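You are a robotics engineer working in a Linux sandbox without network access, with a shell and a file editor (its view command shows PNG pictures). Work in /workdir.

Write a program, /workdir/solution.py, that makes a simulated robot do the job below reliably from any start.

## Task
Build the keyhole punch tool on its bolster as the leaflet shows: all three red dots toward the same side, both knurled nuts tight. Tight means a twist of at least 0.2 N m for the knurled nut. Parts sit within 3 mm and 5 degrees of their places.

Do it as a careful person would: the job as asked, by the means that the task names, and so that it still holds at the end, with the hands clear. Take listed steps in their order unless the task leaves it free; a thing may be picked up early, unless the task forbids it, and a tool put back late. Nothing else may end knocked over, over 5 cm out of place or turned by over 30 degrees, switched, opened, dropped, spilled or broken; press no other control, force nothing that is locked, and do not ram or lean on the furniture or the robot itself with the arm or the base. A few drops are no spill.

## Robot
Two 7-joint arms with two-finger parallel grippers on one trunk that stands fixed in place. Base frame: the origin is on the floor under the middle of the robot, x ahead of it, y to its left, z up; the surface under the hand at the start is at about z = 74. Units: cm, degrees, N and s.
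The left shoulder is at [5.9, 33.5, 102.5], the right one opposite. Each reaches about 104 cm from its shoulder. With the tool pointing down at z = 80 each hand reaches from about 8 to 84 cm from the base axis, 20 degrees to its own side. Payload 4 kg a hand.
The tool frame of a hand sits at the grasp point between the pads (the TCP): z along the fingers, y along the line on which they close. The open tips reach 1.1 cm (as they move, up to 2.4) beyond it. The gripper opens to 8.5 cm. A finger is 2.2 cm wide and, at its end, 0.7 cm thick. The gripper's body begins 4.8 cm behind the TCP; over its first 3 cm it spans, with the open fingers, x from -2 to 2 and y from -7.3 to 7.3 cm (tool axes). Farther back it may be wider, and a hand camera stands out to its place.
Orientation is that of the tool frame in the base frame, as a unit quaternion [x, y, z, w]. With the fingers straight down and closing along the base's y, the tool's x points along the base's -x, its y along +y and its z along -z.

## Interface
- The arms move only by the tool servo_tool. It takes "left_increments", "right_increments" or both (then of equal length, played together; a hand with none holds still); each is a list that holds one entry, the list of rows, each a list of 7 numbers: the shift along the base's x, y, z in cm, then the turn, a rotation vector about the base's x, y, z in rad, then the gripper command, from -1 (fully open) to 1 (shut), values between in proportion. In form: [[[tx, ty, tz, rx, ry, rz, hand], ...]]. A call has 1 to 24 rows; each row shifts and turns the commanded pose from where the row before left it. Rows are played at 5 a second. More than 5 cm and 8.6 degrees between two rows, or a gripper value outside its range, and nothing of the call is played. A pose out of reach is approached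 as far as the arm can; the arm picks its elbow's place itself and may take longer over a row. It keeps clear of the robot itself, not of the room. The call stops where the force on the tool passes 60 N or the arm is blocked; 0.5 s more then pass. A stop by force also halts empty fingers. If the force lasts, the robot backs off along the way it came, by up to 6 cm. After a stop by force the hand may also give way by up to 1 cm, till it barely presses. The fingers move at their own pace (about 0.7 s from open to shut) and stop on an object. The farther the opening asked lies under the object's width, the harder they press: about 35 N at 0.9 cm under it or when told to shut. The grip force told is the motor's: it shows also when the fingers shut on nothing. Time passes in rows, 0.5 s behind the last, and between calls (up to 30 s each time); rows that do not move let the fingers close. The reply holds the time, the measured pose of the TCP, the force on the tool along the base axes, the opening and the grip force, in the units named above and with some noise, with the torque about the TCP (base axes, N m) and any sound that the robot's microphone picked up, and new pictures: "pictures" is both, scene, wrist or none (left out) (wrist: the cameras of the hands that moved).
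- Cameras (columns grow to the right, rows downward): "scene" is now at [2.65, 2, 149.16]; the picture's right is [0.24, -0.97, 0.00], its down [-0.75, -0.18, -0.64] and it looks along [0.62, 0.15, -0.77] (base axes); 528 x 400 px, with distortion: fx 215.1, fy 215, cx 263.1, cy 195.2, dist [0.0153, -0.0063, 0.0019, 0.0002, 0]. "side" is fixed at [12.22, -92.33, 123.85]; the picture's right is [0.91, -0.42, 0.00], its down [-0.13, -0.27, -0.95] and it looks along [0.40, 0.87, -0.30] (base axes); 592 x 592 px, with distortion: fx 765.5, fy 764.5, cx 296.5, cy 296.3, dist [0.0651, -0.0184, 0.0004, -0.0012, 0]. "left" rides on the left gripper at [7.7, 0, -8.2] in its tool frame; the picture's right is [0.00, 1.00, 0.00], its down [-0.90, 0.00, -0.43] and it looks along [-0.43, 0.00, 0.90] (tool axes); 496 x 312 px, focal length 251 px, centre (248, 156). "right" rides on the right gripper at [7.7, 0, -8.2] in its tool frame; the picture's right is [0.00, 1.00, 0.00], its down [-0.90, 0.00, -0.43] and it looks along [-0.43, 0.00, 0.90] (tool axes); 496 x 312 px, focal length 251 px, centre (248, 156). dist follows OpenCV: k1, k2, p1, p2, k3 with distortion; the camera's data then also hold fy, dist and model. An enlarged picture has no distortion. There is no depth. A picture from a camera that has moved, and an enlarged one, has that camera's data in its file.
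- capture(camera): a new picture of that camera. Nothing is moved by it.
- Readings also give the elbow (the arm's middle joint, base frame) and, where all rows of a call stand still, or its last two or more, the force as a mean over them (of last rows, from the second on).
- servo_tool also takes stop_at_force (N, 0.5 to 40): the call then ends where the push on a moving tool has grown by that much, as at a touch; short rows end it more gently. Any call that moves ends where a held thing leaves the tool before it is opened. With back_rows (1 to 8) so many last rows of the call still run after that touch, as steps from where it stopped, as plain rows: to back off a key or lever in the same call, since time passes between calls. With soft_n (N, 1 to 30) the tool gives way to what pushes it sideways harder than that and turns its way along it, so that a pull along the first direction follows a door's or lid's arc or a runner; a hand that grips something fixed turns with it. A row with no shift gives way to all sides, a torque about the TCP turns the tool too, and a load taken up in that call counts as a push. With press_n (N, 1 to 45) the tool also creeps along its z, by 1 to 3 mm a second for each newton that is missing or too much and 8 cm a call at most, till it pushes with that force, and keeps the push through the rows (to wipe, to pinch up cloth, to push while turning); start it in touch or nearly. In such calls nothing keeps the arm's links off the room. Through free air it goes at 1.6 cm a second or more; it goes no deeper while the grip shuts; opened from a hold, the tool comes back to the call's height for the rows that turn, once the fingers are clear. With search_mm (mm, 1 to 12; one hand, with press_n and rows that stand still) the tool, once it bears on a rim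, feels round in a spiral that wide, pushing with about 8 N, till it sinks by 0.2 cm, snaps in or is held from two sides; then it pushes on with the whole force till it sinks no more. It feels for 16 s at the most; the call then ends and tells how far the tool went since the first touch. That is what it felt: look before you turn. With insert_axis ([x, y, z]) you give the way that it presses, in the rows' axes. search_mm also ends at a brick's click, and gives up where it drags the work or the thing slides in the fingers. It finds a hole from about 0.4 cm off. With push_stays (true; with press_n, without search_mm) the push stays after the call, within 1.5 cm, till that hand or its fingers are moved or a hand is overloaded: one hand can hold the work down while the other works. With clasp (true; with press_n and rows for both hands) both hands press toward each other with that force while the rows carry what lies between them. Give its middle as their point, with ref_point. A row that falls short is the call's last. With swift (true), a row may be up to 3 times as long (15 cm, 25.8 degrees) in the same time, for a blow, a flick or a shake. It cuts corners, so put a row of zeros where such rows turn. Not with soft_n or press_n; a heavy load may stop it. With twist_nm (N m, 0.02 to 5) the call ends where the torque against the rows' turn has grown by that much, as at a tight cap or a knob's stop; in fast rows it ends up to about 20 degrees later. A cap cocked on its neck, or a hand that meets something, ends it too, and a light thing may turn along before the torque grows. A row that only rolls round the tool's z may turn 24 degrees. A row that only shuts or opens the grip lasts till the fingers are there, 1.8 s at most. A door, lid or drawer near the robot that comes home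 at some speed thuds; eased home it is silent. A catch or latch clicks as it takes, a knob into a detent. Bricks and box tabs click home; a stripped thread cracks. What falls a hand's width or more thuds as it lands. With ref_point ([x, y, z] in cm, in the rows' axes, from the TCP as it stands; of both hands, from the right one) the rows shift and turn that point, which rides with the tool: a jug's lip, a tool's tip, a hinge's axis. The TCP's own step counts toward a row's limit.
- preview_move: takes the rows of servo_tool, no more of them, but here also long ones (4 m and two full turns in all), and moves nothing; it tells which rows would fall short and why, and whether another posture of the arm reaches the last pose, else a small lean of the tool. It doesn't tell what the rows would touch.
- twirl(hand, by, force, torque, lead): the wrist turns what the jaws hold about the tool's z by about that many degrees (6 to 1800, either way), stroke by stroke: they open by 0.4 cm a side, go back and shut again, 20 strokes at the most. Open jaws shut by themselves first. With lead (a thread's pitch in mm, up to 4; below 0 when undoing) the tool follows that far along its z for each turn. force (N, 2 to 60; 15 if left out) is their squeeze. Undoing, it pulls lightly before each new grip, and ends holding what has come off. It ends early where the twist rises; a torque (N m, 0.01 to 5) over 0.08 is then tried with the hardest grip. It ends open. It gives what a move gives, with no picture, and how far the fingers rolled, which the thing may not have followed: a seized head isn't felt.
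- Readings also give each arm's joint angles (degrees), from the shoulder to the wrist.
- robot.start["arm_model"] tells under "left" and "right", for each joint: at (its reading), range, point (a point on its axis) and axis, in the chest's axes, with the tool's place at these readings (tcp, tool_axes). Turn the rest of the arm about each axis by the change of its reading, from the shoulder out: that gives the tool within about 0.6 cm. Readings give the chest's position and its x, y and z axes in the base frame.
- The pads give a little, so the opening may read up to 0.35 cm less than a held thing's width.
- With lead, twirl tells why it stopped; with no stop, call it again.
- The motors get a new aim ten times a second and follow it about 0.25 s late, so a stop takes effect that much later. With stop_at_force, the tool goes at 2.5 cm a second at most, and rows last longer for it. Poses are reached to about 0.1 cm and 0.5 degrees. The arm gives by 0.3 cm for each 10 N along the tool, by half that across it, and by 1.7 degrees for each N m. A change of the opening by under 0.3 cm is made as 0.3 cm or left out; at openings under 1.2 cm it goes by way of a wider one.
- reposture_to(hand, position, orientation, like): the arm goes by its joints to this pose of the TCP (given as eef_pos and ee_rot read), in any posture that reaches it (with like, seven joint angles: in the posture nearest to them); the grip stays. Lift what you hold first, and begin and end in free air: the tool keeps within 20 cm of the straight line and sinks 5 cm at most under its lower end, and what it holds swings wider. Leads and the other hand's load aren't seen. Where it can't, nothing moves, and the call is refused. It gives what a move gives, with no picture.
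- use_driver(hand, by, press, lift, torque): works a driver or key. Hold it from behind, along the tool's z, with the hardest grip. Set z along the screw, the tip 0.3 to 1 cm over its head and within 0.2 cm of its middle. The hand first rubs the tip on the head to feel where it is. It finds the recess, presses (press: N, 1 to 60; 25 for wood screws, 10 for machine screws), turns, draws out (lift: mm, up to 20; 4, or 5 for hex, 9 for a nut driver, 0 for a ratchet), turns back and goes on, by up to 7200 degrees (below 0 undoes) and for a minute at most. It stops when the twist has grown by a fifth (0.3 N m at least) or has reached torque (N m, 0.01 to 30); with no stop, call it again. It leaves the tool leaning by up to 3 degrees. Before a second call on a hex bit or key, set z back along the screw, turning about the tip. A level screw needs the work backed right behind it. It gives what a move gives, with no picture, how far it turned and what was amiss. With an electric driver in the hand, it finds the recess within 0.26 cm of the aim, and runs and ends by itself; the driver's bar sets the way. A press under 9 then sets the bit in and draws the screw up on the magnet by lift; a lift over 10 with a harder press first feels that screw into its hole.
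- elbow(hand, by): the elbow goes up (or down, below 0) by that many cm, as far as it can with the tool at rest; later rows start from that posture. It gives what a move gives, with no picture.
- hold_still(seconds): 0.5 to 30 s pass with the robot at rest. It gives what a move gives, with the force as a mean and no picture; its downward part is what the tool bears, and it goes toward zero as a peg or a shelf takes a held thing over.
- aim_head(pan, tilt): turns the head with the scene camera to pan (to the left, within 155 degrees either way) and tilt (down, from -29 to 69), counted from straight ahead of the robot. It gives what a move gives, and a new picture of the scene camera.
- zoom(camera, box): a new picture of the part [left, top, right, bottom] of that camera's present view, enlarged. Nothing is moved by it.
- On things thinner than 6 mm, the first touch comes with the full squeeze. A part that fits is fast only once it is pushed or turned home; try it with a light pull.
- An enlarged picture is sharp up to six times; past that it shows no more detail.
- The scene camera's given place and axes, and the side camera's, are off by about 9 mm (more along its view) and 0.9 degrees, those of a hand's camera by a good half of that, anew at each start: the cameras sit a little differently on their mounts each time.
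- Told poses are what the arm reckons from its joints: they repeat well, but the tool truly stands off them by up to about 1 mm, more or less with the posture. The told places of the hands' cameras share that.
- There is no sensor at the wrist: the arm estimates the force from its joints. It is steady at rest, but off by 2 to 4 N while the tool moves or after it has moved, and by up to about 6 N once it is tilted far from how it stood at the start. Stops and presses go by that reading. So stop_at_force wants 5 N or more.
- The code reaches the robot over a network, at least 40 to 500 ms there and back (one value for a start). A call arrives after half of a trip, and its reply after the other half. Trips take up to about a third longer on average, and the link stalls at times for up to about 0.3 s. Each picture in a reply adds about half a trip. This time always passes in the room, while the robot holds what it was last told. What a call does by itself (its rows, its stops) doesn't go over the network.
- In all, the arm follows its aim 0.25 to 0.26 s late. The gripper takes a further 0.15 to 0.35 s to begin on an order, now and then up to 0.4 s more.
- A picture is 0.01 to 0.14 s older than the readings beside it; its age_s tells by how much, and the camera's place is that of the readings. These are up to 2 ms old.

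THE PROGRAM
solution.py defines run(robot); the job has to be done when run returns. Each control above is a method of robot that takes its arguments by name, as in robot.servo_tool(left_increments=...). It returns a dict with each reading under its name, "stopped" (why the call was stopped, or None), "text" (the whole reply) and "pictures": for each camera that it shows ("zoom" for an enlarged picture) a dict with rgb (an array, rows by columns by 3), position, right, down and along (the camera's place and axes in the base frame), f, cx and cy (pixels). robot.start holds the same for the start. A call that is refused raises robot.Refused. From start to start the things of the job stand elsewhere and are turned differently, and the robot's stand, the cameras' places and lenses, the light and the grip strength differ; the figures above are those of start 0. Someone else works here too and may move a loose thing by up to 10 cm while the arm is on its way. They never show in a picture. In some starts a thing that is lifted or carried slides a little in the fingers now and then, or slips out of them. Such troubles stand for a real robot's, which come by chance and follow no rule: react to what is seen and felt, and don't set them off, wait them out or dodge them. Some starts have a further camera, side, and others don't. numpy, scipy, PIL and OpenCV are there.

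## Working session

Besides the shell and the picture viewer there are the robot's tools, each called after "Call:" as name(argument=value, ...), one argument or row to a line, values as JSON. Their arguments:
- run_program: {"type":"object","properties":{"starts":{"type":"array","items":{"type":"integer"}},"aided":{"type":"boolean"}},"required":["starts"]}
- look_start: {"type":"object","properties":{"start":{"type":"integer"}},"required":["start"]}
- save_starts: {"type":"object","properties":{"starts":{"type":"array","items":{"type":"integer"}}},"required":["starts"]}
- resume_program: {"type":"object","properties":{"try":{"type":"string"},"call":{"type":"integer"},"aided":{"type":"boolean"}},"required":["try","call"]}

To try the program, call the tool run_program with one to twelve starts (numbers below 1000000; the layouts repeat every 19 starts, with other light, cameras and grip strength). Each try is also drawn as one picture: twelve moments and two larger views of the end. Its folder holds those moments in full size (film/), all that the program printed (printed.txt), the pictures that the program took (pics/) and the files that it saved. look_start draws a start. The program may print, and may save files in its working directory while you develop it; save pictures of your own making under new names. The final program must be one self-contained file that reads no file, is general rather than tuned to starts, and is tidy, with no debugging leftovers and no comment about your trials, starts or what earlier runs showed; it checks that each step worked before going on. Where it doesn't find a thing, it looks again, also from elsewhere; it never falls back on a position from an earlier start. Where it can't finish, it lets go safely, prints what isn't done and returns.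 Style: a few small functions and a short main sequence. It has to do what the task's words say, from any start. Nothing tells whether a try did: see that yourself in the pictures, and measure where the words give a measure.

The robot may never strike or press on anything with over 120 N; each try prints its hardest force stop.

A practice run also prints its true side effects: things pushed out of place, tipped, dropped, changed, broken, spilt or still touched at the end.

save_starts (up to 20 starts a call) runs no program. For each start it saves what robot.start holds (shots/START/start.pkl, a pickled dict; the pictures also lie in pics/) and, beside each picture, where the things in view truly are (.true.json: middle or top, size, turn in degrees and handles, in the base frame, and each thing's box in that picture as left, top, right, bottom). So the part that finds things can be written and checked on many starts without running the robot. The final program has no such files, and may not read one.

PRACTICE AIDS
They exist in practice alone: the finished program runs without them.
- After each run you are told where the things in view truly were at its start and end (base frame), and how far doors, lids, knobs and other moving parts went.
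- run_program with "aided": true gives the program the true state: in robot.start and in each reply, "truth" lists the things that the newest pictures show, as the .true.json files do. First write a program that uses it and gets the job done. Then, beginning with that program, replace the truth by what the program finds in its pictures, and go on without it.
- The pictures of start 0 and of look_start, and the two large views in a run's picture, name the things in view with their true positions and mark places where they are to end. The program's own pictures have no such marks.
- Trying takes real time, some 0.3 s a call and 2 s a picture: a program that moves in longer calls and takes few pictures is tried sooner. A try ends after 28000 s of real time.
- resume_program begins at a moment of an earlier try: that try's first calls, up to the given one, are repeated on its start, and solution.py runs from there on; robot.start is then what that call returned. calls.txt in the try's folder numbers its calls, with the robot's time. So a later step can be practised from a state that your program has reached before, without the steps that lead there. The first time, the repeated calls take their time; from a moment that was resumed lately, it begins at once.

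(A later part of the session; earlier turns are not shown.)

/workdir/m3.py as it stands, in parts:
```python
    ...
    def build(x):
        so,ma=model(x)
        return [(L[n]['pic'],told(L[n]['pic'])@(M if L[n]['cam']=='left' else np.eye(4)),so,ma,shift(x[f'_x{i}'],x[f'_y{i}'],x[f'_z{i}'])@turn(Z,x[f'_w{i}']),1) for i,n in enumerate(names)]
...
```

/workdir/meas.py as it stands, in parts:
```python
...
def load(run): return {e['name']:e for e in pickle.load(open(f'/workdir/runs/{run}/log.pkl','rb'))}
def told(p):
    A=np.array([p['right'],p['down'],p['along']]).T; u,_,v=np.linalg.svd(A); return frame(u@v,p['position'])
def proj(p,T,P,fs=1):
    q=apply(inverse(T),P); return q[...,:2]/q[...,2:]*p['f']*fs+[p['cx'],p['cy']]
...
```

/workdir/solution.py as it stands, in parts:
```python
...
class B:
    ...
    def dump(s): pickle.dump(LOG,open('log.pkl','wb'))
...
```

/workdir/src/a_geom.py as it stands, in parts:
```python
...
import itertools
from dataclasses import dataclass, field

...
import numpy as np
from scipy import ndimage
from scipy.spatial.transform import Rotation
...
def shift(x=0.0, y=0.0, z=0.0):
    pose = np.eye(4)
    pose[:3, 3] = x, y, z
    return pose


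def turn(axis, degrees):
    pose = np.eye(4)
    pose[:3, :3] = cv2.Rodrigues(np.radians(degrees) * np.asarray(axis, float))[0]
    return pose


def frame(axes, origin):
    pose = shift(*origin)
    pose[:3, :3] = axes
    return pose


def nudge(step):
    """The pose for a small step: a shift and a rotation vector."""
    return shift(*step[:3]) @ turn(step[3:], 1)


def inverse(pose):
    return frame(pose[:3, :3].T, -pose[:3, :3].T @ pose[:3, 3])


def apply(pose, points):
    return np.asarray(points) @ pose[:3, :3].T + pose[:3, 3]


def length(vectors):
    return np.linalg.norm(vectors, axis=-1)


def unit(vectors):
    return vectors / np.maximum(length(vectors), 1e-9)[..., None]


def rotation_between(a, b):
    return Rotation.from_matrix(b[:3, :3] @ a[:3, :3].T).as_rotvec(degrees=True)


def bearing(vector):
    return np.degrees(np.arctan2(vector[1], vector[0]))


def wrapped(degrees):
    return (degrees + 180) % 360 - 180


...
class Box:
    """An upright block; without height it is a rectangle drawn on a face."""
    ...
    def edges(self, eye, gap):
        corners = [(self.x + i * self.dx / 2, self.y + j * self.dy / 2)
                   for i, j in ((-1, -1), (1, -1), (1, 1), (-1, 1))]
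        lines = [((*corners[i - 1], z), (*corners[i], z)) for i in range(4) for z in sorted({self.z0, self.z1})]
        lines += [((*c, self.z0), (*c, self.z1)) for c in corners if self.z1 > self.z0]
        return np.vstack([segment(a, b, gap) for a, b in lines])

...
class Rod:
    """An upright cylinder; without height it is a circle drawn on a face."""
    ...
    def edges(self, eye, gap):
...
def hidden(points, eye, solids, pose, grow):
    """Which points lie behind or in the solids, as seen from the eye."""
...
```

View /workdir/pics/m.png

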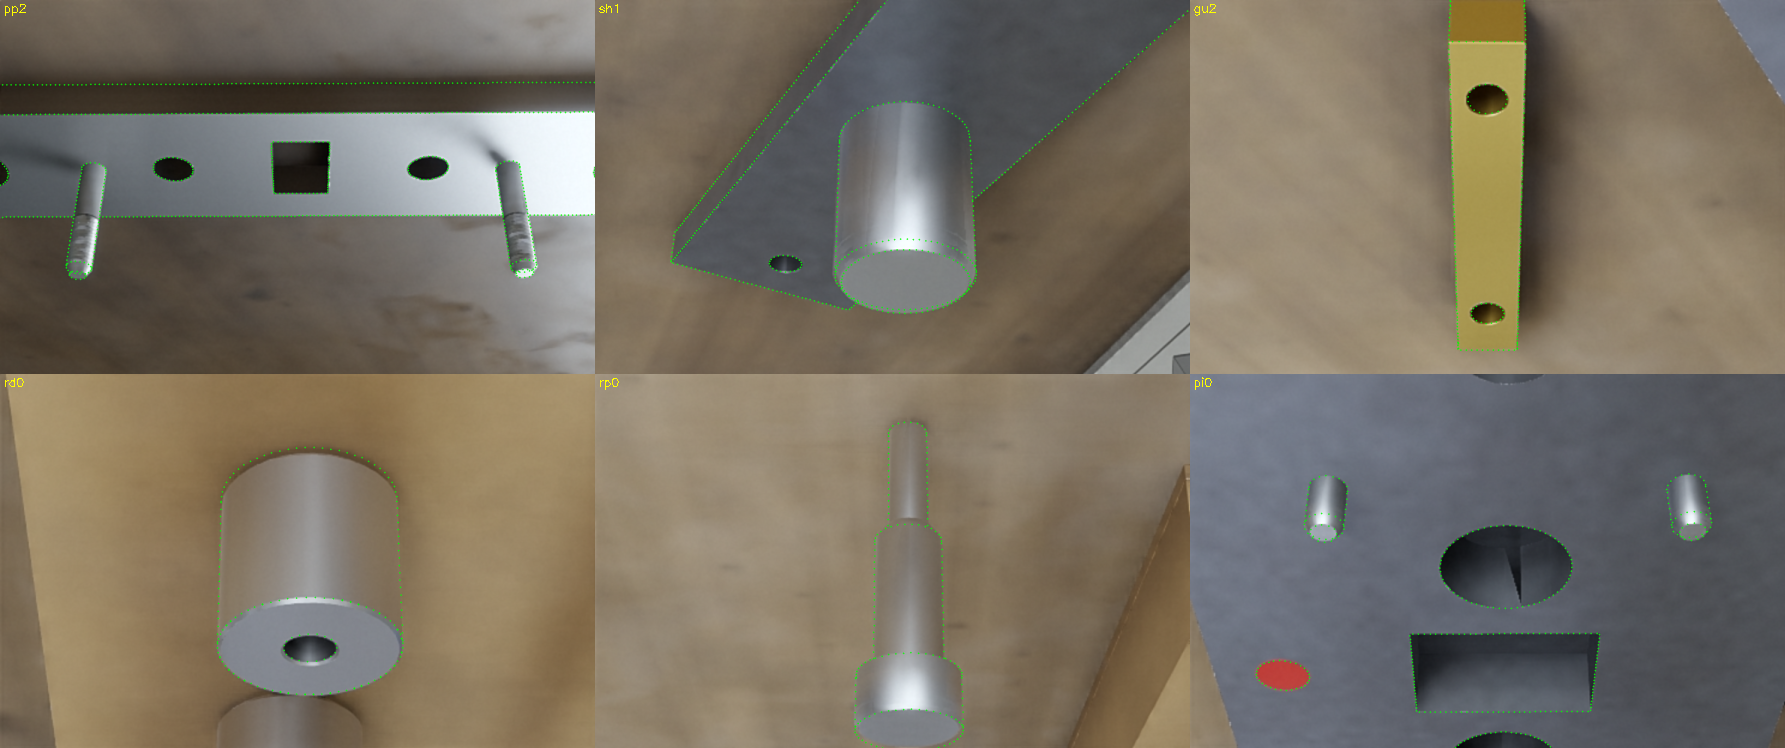

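```bash
cd /workdir
cat > src/b_parts.py <<'E'

# ---------------------------------------------------------------- the kit

BENCH = 74.0
BOTH = (-1, 1)
ROUND = 0


def circles(diameter, z, xs=(0,), ys=(0,)):
    return [Rod(diameter, z, z, x, y) for x in xs for y in ys]


def pair(offset):
    return -offset, offset


@dataclass(eq=False)
class Kind:
    """The model of a part, with its origin in the middle of its foot."""
    name: str
    solids: list
    marks: list
    face: float          # height of the top face by which it is recognised
    period: int          # the turn after which it looks the same again
    colour: str = "grey"
    dot: float = 0.0     # y of its red dot

    @property
    def height(self):
        return max(shape.z1 for shape in self.solids + self.marks)

    @property
    def hull(self):
        return np.vstack([solid.edges(100 * X, 0.7)[:, :3] for solid in self.solids])

    @property
    def radius(self):
        return length(self.hull[:, :2]).max()


@dataclass(eq=False)
class Thing:
    kind: Kind
    pose: np.ndarray
    fitted: bool = False

    @property
    def place(self):
        return self.pose[:3, 3]


PINS = [Rod(0.6, 2.8, 3.58, x, y) for x in pair(5.2) for y in pair(2.8)]
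BOLSTER = Kind("bolster", [Box(22, 11, 0, 2.8)] + PINS,
               [Box(2.63, 3.43, 2.8, 2.8)] + circles(2.22, 2.8, pair(3.2)) + circles(1.6, 2.8, pair(8.2))
               + circles(1.0, 2.8, ys=[-4.2]), 2.8, 360, dot=-4.2)
TRAY = Kind("tray", [Box(23.2, 21.6, 0, 2.8)],
            [Box(1.6, 2.4, 2.8, 2.8, 2.9, 7.2)] + circles(1.1, 2.8, [8.7], [0, 7.2]), 2.8, 360, "wood")
KEY_DIE = Kind("keyhole die", [Box(2.6, 3.4, 0, 2.2)],
               circles(0.56, 2.2, ys=[-1.3]) + circles(0.7, 2.2, ys=[0.3]) + [Box(0.35, 0.84, 2.2, 2.2, 0, -0.42)],
               2.2, 360, dot=-1.3)
ROUND_DIE = Kind("round die", [Rod(2.2, 0.15, 2.18)], circles(0.64, 2.2), 2.2, ROUND)
GUIDE = Kind("stock guide", [Box(1.2, 8, 0, 1.1)], circles(0.64, 1.1, ys=pair(2.8)), 1.1, 180, "brass")
PILLAR = Kind("guide pillar", [Rod(1.6, 0.3, 9.05)], circles(1.2, 9.4), 9.4, ROUND)
STRIPPER = Kind("stripper plate", [Box(20, 5.2, 0, 0.8)],
                [Box(0.97, 1.96, 0.8, 0.8)] + circles(1.64, 0.8, pair(8.2)) + circles(0.74, 0.8, pair(3.2)), 0.8, 180)
SPRING = Kind("die spring", [Rod(2.8, 0, 3)], circles(1.76, 3), 3, ROUND, "blue")
PUNCH_PLATE = Kind("punch plate", [Box(20, 4.4, 0, 0.9)] + [Rod(0.6, 0.9, 3.75, x) for x in pair(5.2)],
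                   [Box(1.42, 2.22, 0.9, 0.9)] + circles(1.64, 0.9, pair(8.2)) + circles(1.0, 0.9, pair(3.2))
                   + circles(0.4, 3.9, pair(5.2)), 0.9, 180)
KEY_PUNCH = Kind("keyhole punch", [Box(2, 2.8, 4.2, 5), Box(1.4, 2.2, 1.96, 4.2), Rod(0.66, 0, 1.96, 0, 0.3),
                                   Box(0.3, 0.9, 0, 1.96, 0, -0.37)], circles(0.72, 5, ys=[-0.9]), 5, 360, dot=-0.9)
ROUND_PUNCH = Kind("round punch", [Rod(1.5, 4.2, 5), Rod(1, 1.96, 4.2), Rod(0.6, 0, 1.96)], [], 5, ROUND)
SHANK_PLATE = Kind("shank plate", [Box(12.8, 4.4, 0, 0.8), Rod(2.46, 0.8, 3.67)],
                   circles(0.7, 0.8, pair(5.2)) + circles(2.24, 3.8), 0.8, 180)
NUT = Kind("knurled nut", [Rod(2.46, 0, 1.3)], circles(0.68, 1.3), 1.3, ROUND)

E
cat > src/d_arm.py <<'E'

# ---------------------------------------------------------------- arms

DOWN = turn(Y, 180)
CAMERA_MOUNT = shift(7.68, 0, -8.12) @ turn(Y, -25.47) @ turn(Z, 90)
FULL_OPENING = 8.54
WRIST_BACK = 31.0
ARM_REACH = 72.0


class Trouble(Exception):
    """A step did not work out."""


def tip_reach(opening):
    """How far the finger tips stand out beyond the TCP."""
    return np.interp(opening, [0, 1.3, 2.6, 4.3, 5.6, 7, 8.5], [2.36, 2.39, 2.34, 2.18, 1.96, 1.62, 1.08])


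def wrist_of(pose):
    return pose[:3, 3] - WRIST_BACK * pose[:3, 2]


def lean_and_yaw(pose):
    """Splits a tool pose into its lean from the plumb line, as a rotation vector, and its turn about it."""
    axis = np.cross(-Z, pose[:3, 2])
    lean = unit(axis) * np.degrees(np.arctan2(length(axis), -pose[2, 2]))
    return lean, bearing(-(turn(lean, -1) @ pose)[:3, 0])


def eased(rows):
    """Shares of a way of so many rows at full speed, with a soft start and end."""
    count = int(np.ceil(rows)) + 2
    speed = np.minimum(1, np.minimum(np.arange(count) + 1, np.arange(count)[::-1] + 0.5) / 2.5)
    if speed.sum() < rows:
        return eased(rows + 1)
    return np.cumsum(speed) / speed.sum()


class Arm:
    def __init__(self, robot, side):
        self.robot, self.side = robot, side
        self.shoulder = np.add(robot.start["chest position"], robot.start["arm_model"][side]["point"][1])
        self.camera_error = np.eye(4)
        self.read(robot.start)
        self.aim, self.opening = self.pose, FULL_OPENING

    def read(self, reply):
        axes = Rotation.from_quat(reply[self.side + "_ee_rot"]).as_matrix()
        self.pose = frame(axes, reply[self.side + "_eef_pos"])
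        self.force = np.array(reply[self.side + "_contact_force"])
        self.torque = np.array(reply[self.side + "_ft_torque"])
        self.width = reply[self.side + "_grip_width"]
        self.joints = reply[self.side + "_joint angles"]

    def roll(self, pose):
        """The wrist's turn for this pose; it cannot pass through 0 or 360."""
        return (lean_and_yaw(pose)[1] - bearing(wrist_of(pose) - self.shoulder)) % 360

    def play(self, poses, **options):
        """Leads the tool through the poses; tells why it stopped early, if it did."""
        grip = float(np.clip(1 - 2 * self.opening / FULL_OPENING, -1, 1))
        for first in range(0, len(poses), 24):
            way = [self.aim] + poses[first:first + 24]
            rows = [[*(b - a)[:3, 3].tolist(), *np.radians(rotation_between(a, b)).tolist(), grip]
                    for a, b in zip(way, way[1:])]
            reply = self.robot.servo_tool(**{self.side + "_increments": [rows]}, **options)
            self.read(reply)
            self.aim = way[-1]
            if reply["stopped"] or "out of reach" in reply["text"]:
                self.aim = self.pose
                return reply["stopped"] or "out of reach"
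        return None

    def sweep(self, start, goal):
        """Poses from start to goal: the wrist goes straight and rolls the way round that its joint allows."""
        a, b = (np.r_[wrist_of(p)[:2], p[2, 3], lean_and_yaw(p)[0], self.roll(p)] for p in (start, goal))
        swing = wrapped(bearing(b[:3] - self.shoulder) - bearing(a[:3] - self.shoulder))
        angle = abs(b[6] - a[6] + swing) + 0.5 * abs(swing) + length(b[3:6] - a[3:6])
        poses = []
        for share in eased(max(length((goal - start)[:3, 3]) / 4, angle / 8)):
            now = a + share * (b - a)
            pose = turn(now[3:6], 1) @ turn(Z, now[6] + bearing(now[:3] - self.shoulder)) @ DOWN
            poses.append(shift(*(now[:2] + WRIST_BACK * pose[:2, 2]), now[2]) @ pose)
        return poses

    def rest_pose(self):
        out = apply(turn(Z, np.sign(self.shoulder[1]) * 30), X)
        place = self.shoulder + 30 * out
        return shift(*place[:2], BENCH + 26) @ turn(Z, bearing(out) + np.clip(self.roll(self.aim), 60, 300)) @ DOWN

E
mkdir -p dev; cat > dev/survey_only.py <<'E'
import pickle
def run(robot):
    out=[]
    for s in('left','right'):
        a=Arm(robot,s); r0=a.roll(a.aim); j0=a.joints
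        st=a.play(a.sweep(a.aim,a.rest_pose())); out.append((s,round(r0),j0[6],st,a.joints))
    r=robot.aim_head(pan=0,tilt=50); p=r['pictures']['scene']; pics=[p]; truth=r.get('truth')
    for x,y in itertools.product((42,80),(-40,0,40)):
        q=np.array([x,y,75])-p['position']; d=q@p['along']; u=p['cx']+p['f']*(q@p['right'])/d; v=p['cy']+p['f']*(q@p['down'])/d
        hw=25*p['f']/d
        pics.append(robot.zoom(camera='scene',box=[u-hw,v-hw*.757,u+hw,v+hw*.757])['pictures']['zoom'])
    pickle.dump(dict(pics=pics,truth=truth,out=out),open('survey.pkl','wb'))
E
cat > build.sh <<'E'
#!/bin/bash
# build.sh [dev files...]
cd /workdir; cat src/*.py "$@" > solution.py; python3 -c "import ast;ast.parse(open('solution.py').read())"
E
chmod +x build.sh; ./build.sh dev/survey_only.py; python3 - <<'E'
exec(open('/workdir/solution.py').read())
class R: pass
for s in range(19):
    R.start=pickle.load(open(f'/workdir/shots/{s}/start.pkl','rb'))
    print(s,[(round(a.roll(a.aim)),a.joints[2],a.joints[6]) for a in(Arm(R,'left'),Arm(R,'right'))],end='; ')
E
```

```text
0 [(13, -32.8, 155.4), (347, -65.8, 140.7)]; 1 [(22, -37.0, 143.8), (338, -50.3, 146.5)]; 2 [(30, -25.1, 143.3), (10, 53.8, -147.3)]; 3 [(18, -37.6, 148.3), (359, -57.0, 154.1)]; 4 [(17, -51.3, 141.3), (333, -42.2, 140.4)]; 5 [(32, -24.4, 141.1), (352, -81.5, 138.7)]; 6 [(22, -42.0, 141.3), (354, -78.6, 145.1)]; 7 [(26, -32.2, 142.1), (347, -59.0, 141.4)]; 8 [(25, -26.1, 149.4), (350, -71.1, 143.7)]; 9 [(33, -28.4, 137.7), (356, -55.3, 151.2)]; 10 [(20, -40.4, 144.6), (344, -51.8, 145.8)]; 11 [(29, -43.6, 137.6), (354, -80.3, 144.9)]; 12 [(18, -38.2, 147.9), (347, -66.3, 140.6)]; 13 [(31, -21.4, 142.0), (3, 61.7, -152.6)]; 14 [(46, -21.9, 126.7), (7, 53.1, -153.0)]; 15 [(30, -22.3, 143.9), (353, -84.0, 135.1)]; 16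 [(6, -58.8, 149.7), (345, -54.8, 143.5)]; 17 [(30, -22.4, 144.2), (352, -82.0, 138.0)]; 18 [(20, -40.7, 144.7), (0, -59.9, 153.1)]; 
```

```bash
cd /workdir; python3 - <<'E'
s=open('src/d_arm.py').read()
i=s.index('    def rest_pose')
s=s[:i]+'''    def rest_pose(self, roll):
        out = np.sign(self.shoulder[1]) * 30
        return shift(*self.shoulder[:2], BENCH + 26) @ turn(Z, out) @ shift(30) @ turn(Z, roll) @ DOWN

    def unwind(self):
        """Goes to rest beside the bench's work area, elbow up and wrist in the middle of its range."""
        rest = self.rest_pose(180)
        self.read(self.robot.reposture_to(hand=self.side, position=rest[:3, 3].tolist(), like=[-30, 5, 0, 110, 0, 65, 0],
                                          orientation=Rotation.from_matrix(rest[:3, :3]).as_quat().tolist()))
        self.aim = rest

'''
open('src/d_arm.py','w').write(s)
s=open('dev/survey_only.py').read()
s=s.replace("st=a.play(a.sweep(a.aim,a.rest_pose()))","st=a.unwind()")
open('dev/survey_only.py','w').write(s)
E
./build.sh dev/survey_only.py
```

```text
(no output)
```

Call:
run_program(
  starts=[0,13,17],
  aided=true,
)

```text
start 0: the program ran to its end; ended at 21 s after 9 calls; force stops 0; side effects: none; picture: runs/006_start0/film.png
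truly, at the start (base frame, cm): keyhole die middle [58.3, -13.9, 77.9], turned -91.0 degrees; keyhole punch middle [61.1, 14.3, 76.5], turned -141.0 degrees; stripper plate middle [63.6, 43.4, 74.4], turned -82.0 degrees; punch plate middle [75.8, 41.9, 75.9], turned -86.0 degrees; shank plate middle [81.4, 22.4, 75.9], turned -113.0 degrees; guide pillar middle [72.9, -2.6, 79.0], turned -91.0 degrees; round die middle [58.5, -2.3, 77.9], turned -91.0 degrees; stock guide middle [51.4, 37.0, 74.5], turned 137.0 degrees; die spring middle [65.7, -2.4, 78.3], turned -91.0 degrees; round punch middle [79.7, -16.1, 76.5], turned -83.0 degrees; guide pillar middle [72.8, -8.4, 79.0], turned -91.0 degrees; round die middle [58.4, -8.1, 77.9], turned -91.0 degrees; stock guide middle [51.1, 14.4, 74.5], turned 11.0 degrees; die spring middle [65.6, -8.2, 78.3], turned -91.0 degrees; round punch middle [85.5, 11.2, 76.5], turned -31.0 degrees; knurled nut middle [58.2, -19.7, 77.4], turned -91.0 degrees
truly, at the end (base frame, cm): keyhole die middle [58.3, -13.9, 77.9], turned -91.0 degrees; keyhole punch middle [61.1, 14.3, 76.5], turned -141.0 degrees; stripper plate middle [63.6, 43.4, 74.4], turned -82.0 degrees; punch plate middle [75.8, 41.9, 75.9], turned -86.0 degrees; shank plate middle [81.4, 22.4, 75.9], turned -113.0 degrees; guide pillar middle [72.9, -2.6, 79.0], turned -91.0 degrees; round die middle [58.5, -2.3, 77.9], turned -91.0 degrees; stock guide middle [51.4, 37.0, 74.5], turned 137.0 degrees; die spring middle [65.7, -2.4, 78.3], turned -91.0 degrees; round punch middle [79.7, -16.1, 76.5], turned -83.0 degrees; guide pillar middle [72.8, -8.4, 79.0], turned -91.0 degrees; round die middle [58.4, -8.1, 77.9], turned -91.0 degrees; stock guide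 middle [51.1, 14.4, 74.5], turned 11.0 degrees; die spring middle [65.6, -8.2, 78.3], turned -91.0 degrees; round punch middle [85.5, 11.2, 76.5], turned -31.0 degrees; knurled nut middle [58.2, -19.7, 77.4], turned -91.0 degrees

start 13: the program ran to its end; ended at 20 s after 9 calls; force stops 0; side effects: none; picture: runs/006_start13/film.png
truly, at the start (base frame, cm): keyhole die middle [59.3, -35.2, 77.9], turned -90.0 degrees; keyhole punch middle [63.1, -46.0, 76.5], turned -83.0 degrees; stripper plate middle [38.7, 11.3, 74.4], turned -125.0 degrees; punch plate middle [67.2, 32.1, 75.9], turned -102.0 degrees; shank plate middle [74.0, 5.2, 75.9], turned 94.0 degrees; guide pillar middle [73.7, -23.6, 79.0], turned -90.0 degrees; round die middle [59.3, -23.6, 77.9], turned -90.0 degrees; stock guide middle [53.3, -7.7, 74.5], turned 7.0 degrees; die spring middle [66.5, -23.6, 78.3], turned -90.0 degrees; round punch middle [88.6, -43.0, 76.5], turned 45.0 degrees; guide pillar middle [73.7, -29.4, 79.0], turned -90.0 degrees; round die middle [59.3, -29.4, 77.9], turned -90.0 degrees; stock guide middle [78.0, -12.4, 74.5], turned -138.0 degrees; die spring middle [66.5, -29.4, 78.3], turned -90.0 degrees; round punch middle [51.3, -18.8, 76.5], turned 91.0 degrees; knurled nut middle [59.3, -41.0, 77.4], turned -90.0 degrees
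truly, at the end (base frame, cm): keyhole die middle [59.3, -35.2, 77.9], turned -90.0 degrees; keyhole punch middle [63.1, -46.0, 76.5], turned -83.0 degrees; stripper plate middle [38.7, 11.3, 74.4], turned -125.0 degrees; punch plate middle [67.2, 32.1, 75.9], turned -102.0 degrees; shank plate middle [74.0, 5.2, 75.9], turned 94.0 degrees; guide pillar middle [73.7, -23.6, 79.0], turned -90.0 degrees; round die middle [59.3, -23.6, 77.9], turned -90.0 degrees; stock guide middle [53.3, -7.7, 74.5], turned 7.0 degrees; die spring middle [66.5, -23.6, 78.3], turned -90.0 degrees; round punch middle [88.6, -43.0, 76.5], turned 45.0 degrees; guide pillar middle [73.7, -29.4, 79.0], turned -90.0 degrees; round die middle [59.3, -29.4, 77.9], turned -90.0 degrees; stock guide middle [78.0, -12.4, 74.5], turned -138.0 degrees; die spring middle [66.5, -29.4, 78.3], turned -90.0 degrees; round punch middle [51.3, -18.8, 76.5], turned 91.0 degrees; knurled nut middle [59.3, -41.0, 77.4], turned -90.0 degrees

start 17: the program ran to its end; ended at 19 s after 9 calls; force stops 0; side effects: none; picture: runs/006_start17/film.png
truly, at the start (base frame, cm): keyhole die middle [60.1, -25.3, 77.9], turned -86.0 degrees; keyhole punch middle [34.3, -26.7, 76.5], turned -15.0 degrees; stripper plate middle [47.0, 41.6, 74.4], turned -94.0 degrees; punch plate middle [59.4, 32.9, 75.9], turned -94.0 degrees; shank plate middle [70.8, 26.0, 75.9], turned -75.0 degrees; guide pillar middle [73.7, -12.8, 79.0], turned -86.0 degrees; round die middle [59.4, -13.7, 77.9], turned -86.0 degrees; stock guide middle [45.6, 18.6, 74.5], turned 166.0 degrees; die spring middle [66.5, -13.3, 78.3], turned -86.0 degrees; round punch middle [40.3, -20.9, 76.5], turned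 -170.0 degrees; guide pillar middle [74.1, -18.6, 79.0], turned -86.0 degrees; round die middle [59.7, -19.5, 77.9], turned -86.0 degrees; stock guide middle [73.6, 2.5, 74.5], turned 90.0 degrees; die spring middle [66.9, -19.1, 78.3], turned -86.0 degrees; round punch middle [58.2, -3.9, 76.9], turned -152.0 degrees; knurled nut middle [60.4, -31.1, 77.4], turned -86.0 degrees
truly, at the end (base frame, cm): keyhole die middle [60.1, -25.3, 77.9], turned -86.0 degrees; keyhole punch middle [34.3, -26.7, 76.5], turned -15.0 degrees; stripper plate middle [47.0, 41.6, 74.4], turned -94.0 degrees; punch plate middle [59.4, 32.9, 75.9], turned -94.0 degrees; shank plate middle [70.8, 26.0, 75.9], turned -75.0 degrees; guide pillar middle [73.7, -12.8, 79.0], turned -86.0 degrees; round die middle [59.4, -13.7, 77.9], turned -86.0 degrees; stock guide middle [45.6, 18.6, 74.5], turned 166.0 degrees; die spring middle [66.5, -13.3, 78.3], turned -86.0 degrees; round punch middle [40.3, -20.9, 76.5], turned -170.0 degrees; guide pillar middle [74.1, -18.6, 79.0], turned -86.0 degrees; round die middle [59.7, -19.5, 77.9], turned -86.0 degrees; stock guide middle [73.6, 2.5, 74.5], turned 90.0 degrees; die spring middle [66.9, -19.1, 78.3], turned -86.0 degrees; round punch middle [58.2, -3.9, 76.9], turned -152.0 degrees; knurled nut middle [60.4, -31.1, 77.4], turned -86.0 degrees
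```

```bash
cd /workdir; cat > mosaic.py <<'E'
from meas import *
import sys,glob
ims=[]
for d in sys.argv[1:]:
    S=pickle.load(open(d+'/survey.pkl','rb'))
    if len(sys.argv)<5: print(S['out'])
    k=7 if len(sys.argv)<5 else 3.4
    xs=115-np.arange(int(100*k))/k; ys=70-np.arange(int(140*k))/k
    G=np.stack([*np.meshgrid(xs,ys,indexing='ij'),np.full((len(xs),len(ys)),74.)],-1)
    out=np.zeros(G.shape,np.uint8)
    for p in S['pics'][1:]:
        uv=(proj(p,told(p),G)-.5).astype(np.float32)
        ok=(uv>0).all(-1)&(uv<[527,398]).all(-1)
        out[ok]=cv2.remap(p['rgb'],uv,None,cv2.INTER_LINEAR)[ok]
    for x in range(20,115,10): cv2.putText(out,str(x),(0,int((115-x)*k)),0,.35,(255,255,0))
    for y in range(-60,70,20): cv2.putText(out,'|'+str(y),(int((70-y)*k),out.shape[0]-3),0,.35,(255,255,0))
    cv2.putText(out,d.split('start')[1],(40,20),0,.7,(255,0,0),2)
    ims.append(out)
c=2 if len(ims)<5 else 4
while len(ims)%c: ims.append(0*ims[0])
cv2.imwrite('pics/m.png',np.vstack([np.hstack(ims[i:i+c]) for i in range(0,len(ims),c)])[...,::-1])
E
python3 mosaic.py runs/00[678]*
```

```text
[('left', 13, 155.4, None, [-29.7, 2.5, 1.5, 113.1, 0.0, 64.4, 1.4]), ('right', 347, 140.7, None, [-38.2, 2.7, -7.4, 112.9, 0.6, 64.6, 0.5])]
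[('left', 31, 142.0, None, [-25.9, 2.6, 5.3, 112.9, -0.3, 64.4, 1.3]), ('right', 3, -152.6, None, [-20.7, 2.7, 10.7, 112.8, -0.7, 64.7, 1.6])]
[('left', 30, 144.2, None, [-25.9, 2.6, 5.3, 112.9, -0.2, 64.6, 1.3]), ('right', 352, 138.0, None, [-39.5, 2.4, -8.5, 113.2, 0.4, 64.5, 0.7])]
```

View /workdir/pics/m.png

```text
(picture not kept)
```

```bash
cd /workdir
python3 - <<'E'
s=open('/workdir/src/d_arm.py').read()
s=s.replace("np.sign(self.shoulder[1]) * 30","np.sign(self.shoulder[1]) * 5").replace("BENCH + 26) @ turn(Z, out) @ shift(30)","BENCH + 37) @ turn(Z, out) @ shift(38)").replace("like=[-30, 5, 0, 110, 0, 65, 0]","like=[-5, 10, 0, 85, 0, 85, 0]")
open('/workdir/src/d_arm.py','w').write(s)
E
cat > src/c_vision.py <<'E'

# ---------------------------------------------------------------- seeing


def slopes(image, blur):
    smooth = cv2.GaussianBlur(image, (0, 0), blur)
    return cv2.Sobel(smooth, cv2.CV_32F, 1, 0, scale=1 / 8), cv2.Sobel(smooth, cv2.CV_32F, 0, 1, scale=1 / 8)


def sample(image, pixels):
    return cv2.remap(image, pixels.astype(np.float32), None, cv2.INTER_LINEAR, borderMode=cv2.BORDER_REPLICATE)


class View:
    """A picture with its camera's pose, as told and as corrected, and what may stand in its way."""

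    def __init__(self, picture, told, error, blinds=()):
        self.told, self.pose, self.blinds = told, told @ error, list(blinds)
        self.focal, self.centre = picture["f"], np.array([picture["cx"], picture["cy"]]) - 0.5
        self.lab = cv2.cvtColor(picture["rgb"].astype(np.float32) / 255, cv2.COLOR_RGB2Lab) * np.float32([1, 1.5, 1.5])
        self.size = np.array(self.lab.shape[1::-1])
        self.slopes = slopes(self.lab, 0.9)
        self.grain = max(0.12, np.percentile(np.hypot(*map(length, self.slopes)), 30))

    @property
    def eye(self):
        return self.pose[:3, 3]

    def project(self, points, camera=None):
        local = apply(inverse(self.pose if camera is None else camera), points)
        return local[..., :2] / np.maximum(local[..., 2:], 1e-3) * self.focal + self.centre

    def margin(self, pixels):
        return np.minimum(pixels, self.size - 1 - pixels).min(-1)

    def scale(self, point):
        """Pixels per cm at this point."""
        return self.focal / max(1.0, apply(inverse(self.pose), point)[2])

    def sees(self, points, others=()):
        seen = self.margin(self.project(points)) > 3
        for thing in self.blinds + list(others):
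            seen[seen] = ~hidden(points[seen], self.eye, thing.kind.solids, thing.pose, 0.04)
        return seen

    def colours(self, points):
        return sample(self.lab, self.project(points)[None])[0] / (1, 1.5, 1.5)


def outline(kind, pose, eye, gap):
    """The model's edges that face the eye, in the model's frame."""
    local = apply(inverse(pose), eye)
    edges = np.vstack([shape.edges(local, gap) for shape in kind.solids + kind.marks])
    return edges[~hidden(edges[:, :3], local, kind.solids, np.eye(4), -0.01)]


def edge_map(views, centre, cells, cell):
    """The edges seen on a level plane, as complex numbers at twice their normal's angle."""
    steps = (np.arange(cells) - cells // 2) * cell
    grid = centre + np.stack([*np.meshgrid(steps, steps), np.zeros((cells, cells))], -1)
    edges, best = np.zeros((cells, cells), np.complex64), np.full((cells, cells), 2.0)
    for view in views:
        pixels = view.project(grid)
        margin = view.margin(pixels)
        if not (margin > best).any():
            continue
        span = max(1.0, view.scale(centre) * cell)
        gx, gy = slopes(sample(cv2.GaussianBlur(view.lab, (0, 0), 0.4 * span), pixels), 0.9)
        slope = gx + 1j * gy
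        value = (slope ** 2).sum(-1) / ((abs(slope) ** 2).sum(-1) + (2.5 * view.grain) ** 2)
        edges[margin > best] = value[margin > best]
        best = np.maximum(best, margin)
    return edges


def scan(views, kind, pose, radius, turns, cell, count=1):
    """The likeliest poses of a part that is shifted by up to radius and turned by up to turns from pose."""
    eye = views[0].eye
    middle = apply(pose, kind.height / 2 * Z)
    level = apply(pose, kind.face * Z)[2] if pose[2, 2] > 0.9 else apply(pose, kind.hull)[:, 2].max() - 0.4
    centre = np.array([*middle[:2], level])
    band = 1.5 * cell * (eye[2] - level) / radius
    cells = cv2.getOptimalDFTSize(int(2 * (radius + kind.radius + min(band, kind.height) + 0.5) / cell)
                                  + int((pose[2, 2] < 0.9) * kind.height / cell))
    spectrum = fft.fft2(edge_map(views, centre, cells, cell))
    period = kind.period if abs(pose[2, 2]) > 0.9 else 360
    turns = min(turns, period / 2)
    extent = length((apply(pose, kind.hull) - centre)[:, :2]).max()
    half = int(np.radians(turns) * extent / cell / 2 + 0.5)
    poses = [shift(*centre) @ turn(Z, angle) @ shift(*-centre) @ pose
             for angle in np.arange(-half, half + 1) * turns / (half + 0.5)]
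    best, which = np.full((cells, cells), -1.0, np.float32), np.zeros((cells, cells), int)
    for index, turned in enumerate(poses):
        edges = outline(kind, turned, eye, cell)
        edges = edges[abs(apply(turned, edges[:, :3])[:, 2] - level) < band]
        rays = apply(turned, [edges[:, :3], edges[:, :3] + 0.01 * edges[:, 3:]]) - eye
        spots, ahead = ((eye + rays * (level - eye[2]) / rays[..., 2:] - centre) / cell) @ [1, 1j, 0]
        stencil = np.zeros((cells, cells), np.complex64)
        np.add.at(stencil, (np.rint(spots.imag).astype(int) % cells, np.rint(spots.real).astype(int) % cells),
                  -np.exp(2j * np.angle(ahead - spots)) / max(1, len(spots)))
        match = fft.ifft2(spectrum * fft.fft2(stencil).conj()).real
        which[match > best] = index
        best = np.maximum(best, match)
    rows, columns = np.nonzero(best == ndimage.maximum_filter(best, 7))
    offsets = (np.stack([columns, rows], 1) - cells // 2) * cell
    order = [i for i in np.argsort(-best[rows, columns]) if abs(offsets[i]).max() <= radius]
    return [shift(*offsets[i]) @ poses[which[rows[i], columns[i]]] for i in order[:count]]


class Trace:
    """The edges of a picture that lie within reach (pixels) of each visible point of a model's outline."""

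    def __init__(self, view, camera, kind, pose, others, reach):
        self.view = view
        pose = view.pose @ inverse(camera) @ pose
        edges = outline(kind, pose, view.eye, max(3 / view.scale(pose[:3, 3]), kind.radius / 50))
        edges = edges[view.sees(apply(pose, edges[:, :3]), others)]
        self.points = edges[:, :3]
        self.pixels = view.project(apply(pose, self.points))
        along = unit(view.project(apply(pose, self.points + 0.01 * edges[:, 3:])) - self.pixels)
        self.normals = along[:, ::-1] * (1, -1)
        steps = np.arange(-reach - 1.0, reach + 2.0)
        strength = np.zeros((len(edges), len(steps)))
        if len(edges):
            gx, gy = (sample(g, self.pixels[:, None] + steps[:, None] * self.normals[:, None]) for g in view.slopes)
            across, lengthwise = (length(gx * d[:, :1, None] + gy * d[:, 1:, None]) for d in (self.normals, along))
            strength = np.sqrt(np.maximum(across ** 2 - 2 * lengthwise ** 2, 0)) / view.grain
        a, b, c = strength[:, :-2], strength[:, 1:-1], strength[:, 2:]
        self.offsets = steps[1:-1] + np.clip(0.5 * (a - c) / np.minimum(a - 2 * b + c, -1e-6), -0.5, 0.5)
        self.strength = b * ((b >= a) & (b > c))

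    def moved(self, camera, pose):
        return ((self.view.project(apply(pose, self.points), camera) - self.pixels) * self.normals).sum(1)


def fit(sights, spread, reaches=(6, 3), others=()):
    """Finds the step, expected within spread, for which the models of sights(step) lie best on the pictures.

    sights gives (view, camera pose, kind, pose) for each. Also returns the share of the edges that were found.
    """
    spread = np.asarray(spread, float)
    step, found = np.zeros(len(spread)), 0.0
    for reach in reaches:
        traces = [Trace(*sight, others, reach) for sight in sights(step)]
        offsets, strength = (np.vstack([getattr(t, name) for t in traces]) for name in ("offsets", "strength"))
        if len(offsets) < 12:
            return step, 0.0
        effect = np.array([np.concatenate([t.moved(s[1], s[3]) for t, s in zip(traces, sights(step + probe))])
                           for probe in 1e-4 * np.eye(len(step))]).T / 1e-4
        change, rows = np.zeros(len(step)), np.arange(len(offsets))
        trust = strength ** 2 / (strength ** 2 + 6)
        for slack in np.geomspace(0.8 * reach, 1.2, 8):
            closeness = 1 / (1 + ((offsets - (effect @ change)[:, None]) / slack) ** 2)
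            chosen = rows, np.argmax(trust * strength ** 0.3 * closeness, 1)
            weight = (trust * closeness ** 2)[chosen] / 1.5 ** 2
            normal = effect.T @ (effect * weight[:, None]) + np.diag(spread ** -2)
            change = np.linalg.solve(normal, effect.T @ (weight * offsets[chosen]) - step / spread ** 2)
        step = step + change
        found = (trust * closeness)[chosen].mean()
    return step, found


def refine(views, kind, pose, spread, reaches=(6, 3), others=(), pivot=None):
    """Fits one part's pose. spread gives the likely shifts and turns in the frame pivot."""
    pivot = shift(*pose[:3, 3]) if pivot is None else pivot
    rest = inverse(pivot) @ pose
    step, found = fit(lambda s: [(v, v.pose, kind, pivot @ nudge(s) @ rest) for v in views], spread, reaches, others)
    return pivot @ nudge(step) @ rest, found

E
sed -i 's/from scipy import ndimage/from scipy import fft, ndimage/; s/from dataclasses import dataclass, field/from dataclasses import dataclass/' src/a_geom.py
cat > lib.py <<'E'
import glob,pickle,json,time,sys,os
for _f in sorted(glob.glob('/workdir/src/*.py')): exec(compile(open(_f).read(),_f,'exec'))
np.set_printoptions(precision=2,suppress=True,linewidth=180)
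def told(p):
    A=np.array([p['right'],p['down'],p['along']]).T; u,_,v=np.linalg.svd(A); return frame(u@v,p['position'])
def pic(path):
    p=json.load(open(path[:-4]+'.json')); p['rgb']=cv2.imread(path)[...,::-1].copy(); return p
def rgb(v): return (np.clip(cv2.cvtColor(v.lab/np.float32([1,1.5,1.5]),cv2.COLOR_Lab2BGR),0,1)*255).astype(np.uint8)
def draw(v,items,k=2,others=()):
    im=cv2.resize(rgb(v),None,fx=k,fy=k)
    for kind,pose in items:
        P=apply(pose,outline(kind,pose,v.eye,3/v.scale(pose[:3,3]))[:,:3]); P=P[v.sees(P,others)]
        for a in v.project(P): cv2.circle(im,tuple(np.round((a+.5)*k-.5).astype(int).tolist()),0 if k<2 else 1,(0,255,0),-1)
    return im
E
cat > s1.py <<'E'
from lib import *
for d in sorted(glob.glob('runs/006*')):
    S=pickle.load(open(d+'/survey.pkl','rb')); V=[View(p,told(p),np.eye(4)) for p in S['pics'][1:]]
    print(d)
    for kind,cell,n in[(BOLSTER,.25,3),(TRAY,.3,3),(STRIPPER,.22,4),(PUNCH_PLATE,.22,4),(SHANK_PLATE,.22,4),(GUIDE,.16,6),(KEY_PUNCH,.12,8),(ROUND_PUNCH,.1,25)]:
        t=time.time(); C=scan(V,kind,shift(58,0,BENCH),60,180,cell,n); t1=time.time()
        R=[(*refine(V,kind,c,[1,1,.5,1,1,5],(5,3)),i) for i,c in enumerate(C)]; R.sort(key=lambda r:-r[1])
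        print(' ',kind.name,round(t1-t,1),round(time.time()-t1,1),' '.join(f'#{i}({p[0,3]:.0f},{p[1,3]:.0f},{bearing(p[:3,0]):.0f}){s:.2f}' for p,s,i in R[:5]))
E
python3 s1.py
```

```text
runs/006_start0
  bolster 1.5 0.1 #0(69,14,-90)0.80 #2(69,11,-91)0.47 #1(58,-11,-91)0.29
  tray 1.1 0.1 #0(67,-12,-92)0.90 #1(64,-12,-92)0.58 #2(61,-12,-92)0.41
  stripper plate 0.9 0.1 #0(65,43,-82)0.92 #1(78,41,-85)0.73 #2(73,-40,1)0.43 #3(75,-40,1)0.37
  punch plate 0.9 0.1 #0(77,41,-86)0.83 #1(64,42,-84)0.57 #3(71,-39,-1)0.39 #2(72,-39,-1)0.37
  shank plate 0.7 0.1 #0(82,21,67)0.77 #2(73,-40,0)0.38 #1(72,-40,-0)0.35 #3(71,-41,-0)0.33
  stock guide 1.1 0.1 #1(52,14,11)0.89 #0(52,36,-43)0.82 #2(67,-38,90)0.36 #5(78,-43,89)0.36 #4(78,-38,89)0.36
  keyhole punch 2.2 0.3 #0(62,14,-141)0.62 #6(95,-6,176)0.41 #7(73,-1,89)0.39 #3(93,1,-90)0.37 #2(96,0,-2)0.36
  round punch 1.6 0.5 #15(80,-17,0)0.69 #18(49,16,-0)0.38 #14(62,-29,-0)0.38 #6(67,-9,-0)0.36 #1(67,5,-0)0.36
runs/006_start13
  bolster 1.4 0.1 #0(64,-6,-91)0.82 #1(64,-9,-91)0.42 #2(60,-33,88)0.21
  tray 1.0 0.1 #0(67,-33,-91)0.49 #1(95,-3,-86)0.49 #2(70,-6,-90)0.47
  stripper plate 0.9 0.1 #0(40,11,54)0.77 #1(71,33,79)0.71 #2(69,31,77)0.43 #3(42,14,54)0.40
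  punch plate 0.9 0.1 #0(69,32,78)0.79 #3(69,31,77)0.47 #2(69,-58,-1)0.34 #1(40,12,55)0.33
  shank plate 0.7 0.1 #0(75,5,-86)0.73 #1(68,29,77)0.55 #2(71,36,76)0.48 #3(63,-58,-1)0.36
  stock guide 1.1 0.1 #1(80,-13,41)0.86 #0(55,-8,6)0.85 #2(60,-6,-1)0.47 #5(61,-59,89)0.37 #3(63,-59,89)0.34
  keyhole punch 2.2 0.3 #0(65,-47,-83)0.63 #4(91,-26,-11)0.52 #2(89,-25,80)0.43 #3(89,-32,74)0.30 #5(86,-24,1)0.28
  round punch 1.6 0.5 #13(53,-19,0)0.62 #0(34,5,0)0.41 #21(64,-48,-0)0.41 #2(43,17,-0)0.35 #20(52,-4,0)0.33
runs/006_start17
  bolster 1.4 0.1 #0(59,4,-91)0.84 #1(96,-15,-9)0.42 #2(59,10,-90)0.25
  tray 1.1 0.1 #0(68,-22,-87)0.83 #1(65,-22,-88)0.42 #2(63,-22,-88)0.36
  stripper plate 0.9 0.1 #0(48,42,86)0.94 #1(62,34,88)0.78 #2(64,-51,-0)0.50 #3(67,-51,-1)0.48
  punch plate 1.0 0.1 #0(60,33,85)0.82 #3(61,-49,-0)0.41 #2(62,-49,-1)0.38 #1(48,42,87)0.36
  shank plate 0.7 0.1 #0(72,26,-76)0.83 #1(60,29,85)0.54 #2(61,37,85)0.52 #3(63,-51,-2)0.36
  stock guide 1.1 0.1 #1(75,2,90)0.90 #0(47,19,-14)0.87 #2(74,2,90)0.71 #3(54,4,-0)0.43 #5(57,-53,89)0.35
  keyhole punch 2.1 0.2 #0(35,-27,-15)0.57 #2(88,-16,178)0.44 #4(88,-10,-7)0.43 #7(103,-5,-38)0.40 #1(86,-9,-94)0.37
  round punch 1.6 0.5 #11(41,-21,0)0.60 #14(60,-4,-0)0.54 #9(54,14,0)0.39 #18(75,2,0)0.37 #4(58,12,0)0.37
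```

```bash
cd /workdir; cat > m4.py <<'E'
from meas import *
import json
def pic(path):
    p=json.load(open(path[:-4]+'.json')); p['rgb']=cv2.imread(path)[...,::-1].copy(); return p
p=pic('runs/002_start16/pics/009_zoom.png'); T=told(p)
def ray(p,uv,z):
    T=told(p); d=T[:3,:3]@[(uv[0]-p['cx'])/p['f'],(uv[1]-p['cy'])/p['f'],1]; return T[:3,3]+d*(z-T[2,3])/d[2]
c=[ray(p,((u-739)/1.4,v/1.4),76.8) for u,v in[(854,101),(1300,142),(1333,497),(824,443),(1247,190),(1256,302),(1132,179)]]
m=np.mean(c[:4],0); print(np.array(c)-m,m)
def build(x): return [(p,T,[Box(x['L'],x['W'],0,2.8)],[Box(x['a'],x['b'],2.8,2.8,2.9+x['ox'],7.2+x['oy'])]+[Rod(x['d'],2.8,2.8,8.7+x['ox'],y+x['oy']) for y in(0,7.2)]+[Rod(d,5.8,5.8,u+x['ox'],x['oy']) for u in(-8.7,-2.9) for d in(2.8,1.76)]+[Rod(d,5,5,u+x['ox'],x['oy']-7.2) for u in(-8.7,-2.9) for d in(2.2,.64)],shift(x['x'],x['y'],x['z'])@turn(Z,x['w'])@turn(X,x['rx']),1)]
fit(build,dict(x=m[0],y=m[1],z=74,w=-93,rx=0,L=23.2,W=21.6,a=1.5,b=2.3,d=1.1,ox=0,oy=0),{'*':1},reaches=(12,8,6,3,2),gap=.207)
p=pic('runs/002_start16/pics/001_zoom.png'); T=told(p)
q=pic('runs/002_start16/pics/006_zoom.png'); a=ray(q,(59/1.4,(1032-559)/1.4),74.3); q=pic('runs/002_start16/pics/007_zoom.png'); b=ray(q,((1332-739)/1.4,(1054-559)/1.4),74.3)
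print(a,b,length(a-b))
from scipy.optimize import least_squares
q0=pic('runs/002_start16/pics/002_zoom.png');q1=pic('runs/002_start16/pics/003_zoom.png')
def res(x):
    up=x[0]*(np.sin(np.radians(x[1]))*Z+np.cos(np.radians(x[1]))*np.cross(Z,unit(b-a)))
    return np.r_[proj(q0,told(q0),a+up)-np.array([1,83])/1.4,proj(q1,told(q1),b+up)-np.array([1454-739,107])/1.4]
r=least_squares(res,[30,70]);print(r.x,r.fun)
E
python3 m4.py; ./build.sh dev/survey_only.py
```

```text
[[ 11.374  11.136   0.   ]
 [ 10.392 -12.119   0.   ]
 [-11.389 -11.131   0.   ]
 [-10.376  12.113   0.   ]
 [  6.846  -9.037   0.   ]
 [ -0.389  -8.764   0.   ]
 [  7.105  -3.216   0.   ]] [ 59.139 -16.062  76.8  ]
n 968 med 0.177 x=59.080 y=-16.095 z=74.041 w=-92.343 rx=0.635 L=23.212 W=21.625 a=1.499 b=2.286 d=1.072 ox=0.011 oy=-0.025
[79.861 24.418 74.3  ] [ 82.267 -17.95   74.3  ] 42.4366877452539
[30.295 60.6  ] [-1.85   2.064 -1.475 -2.123]
```

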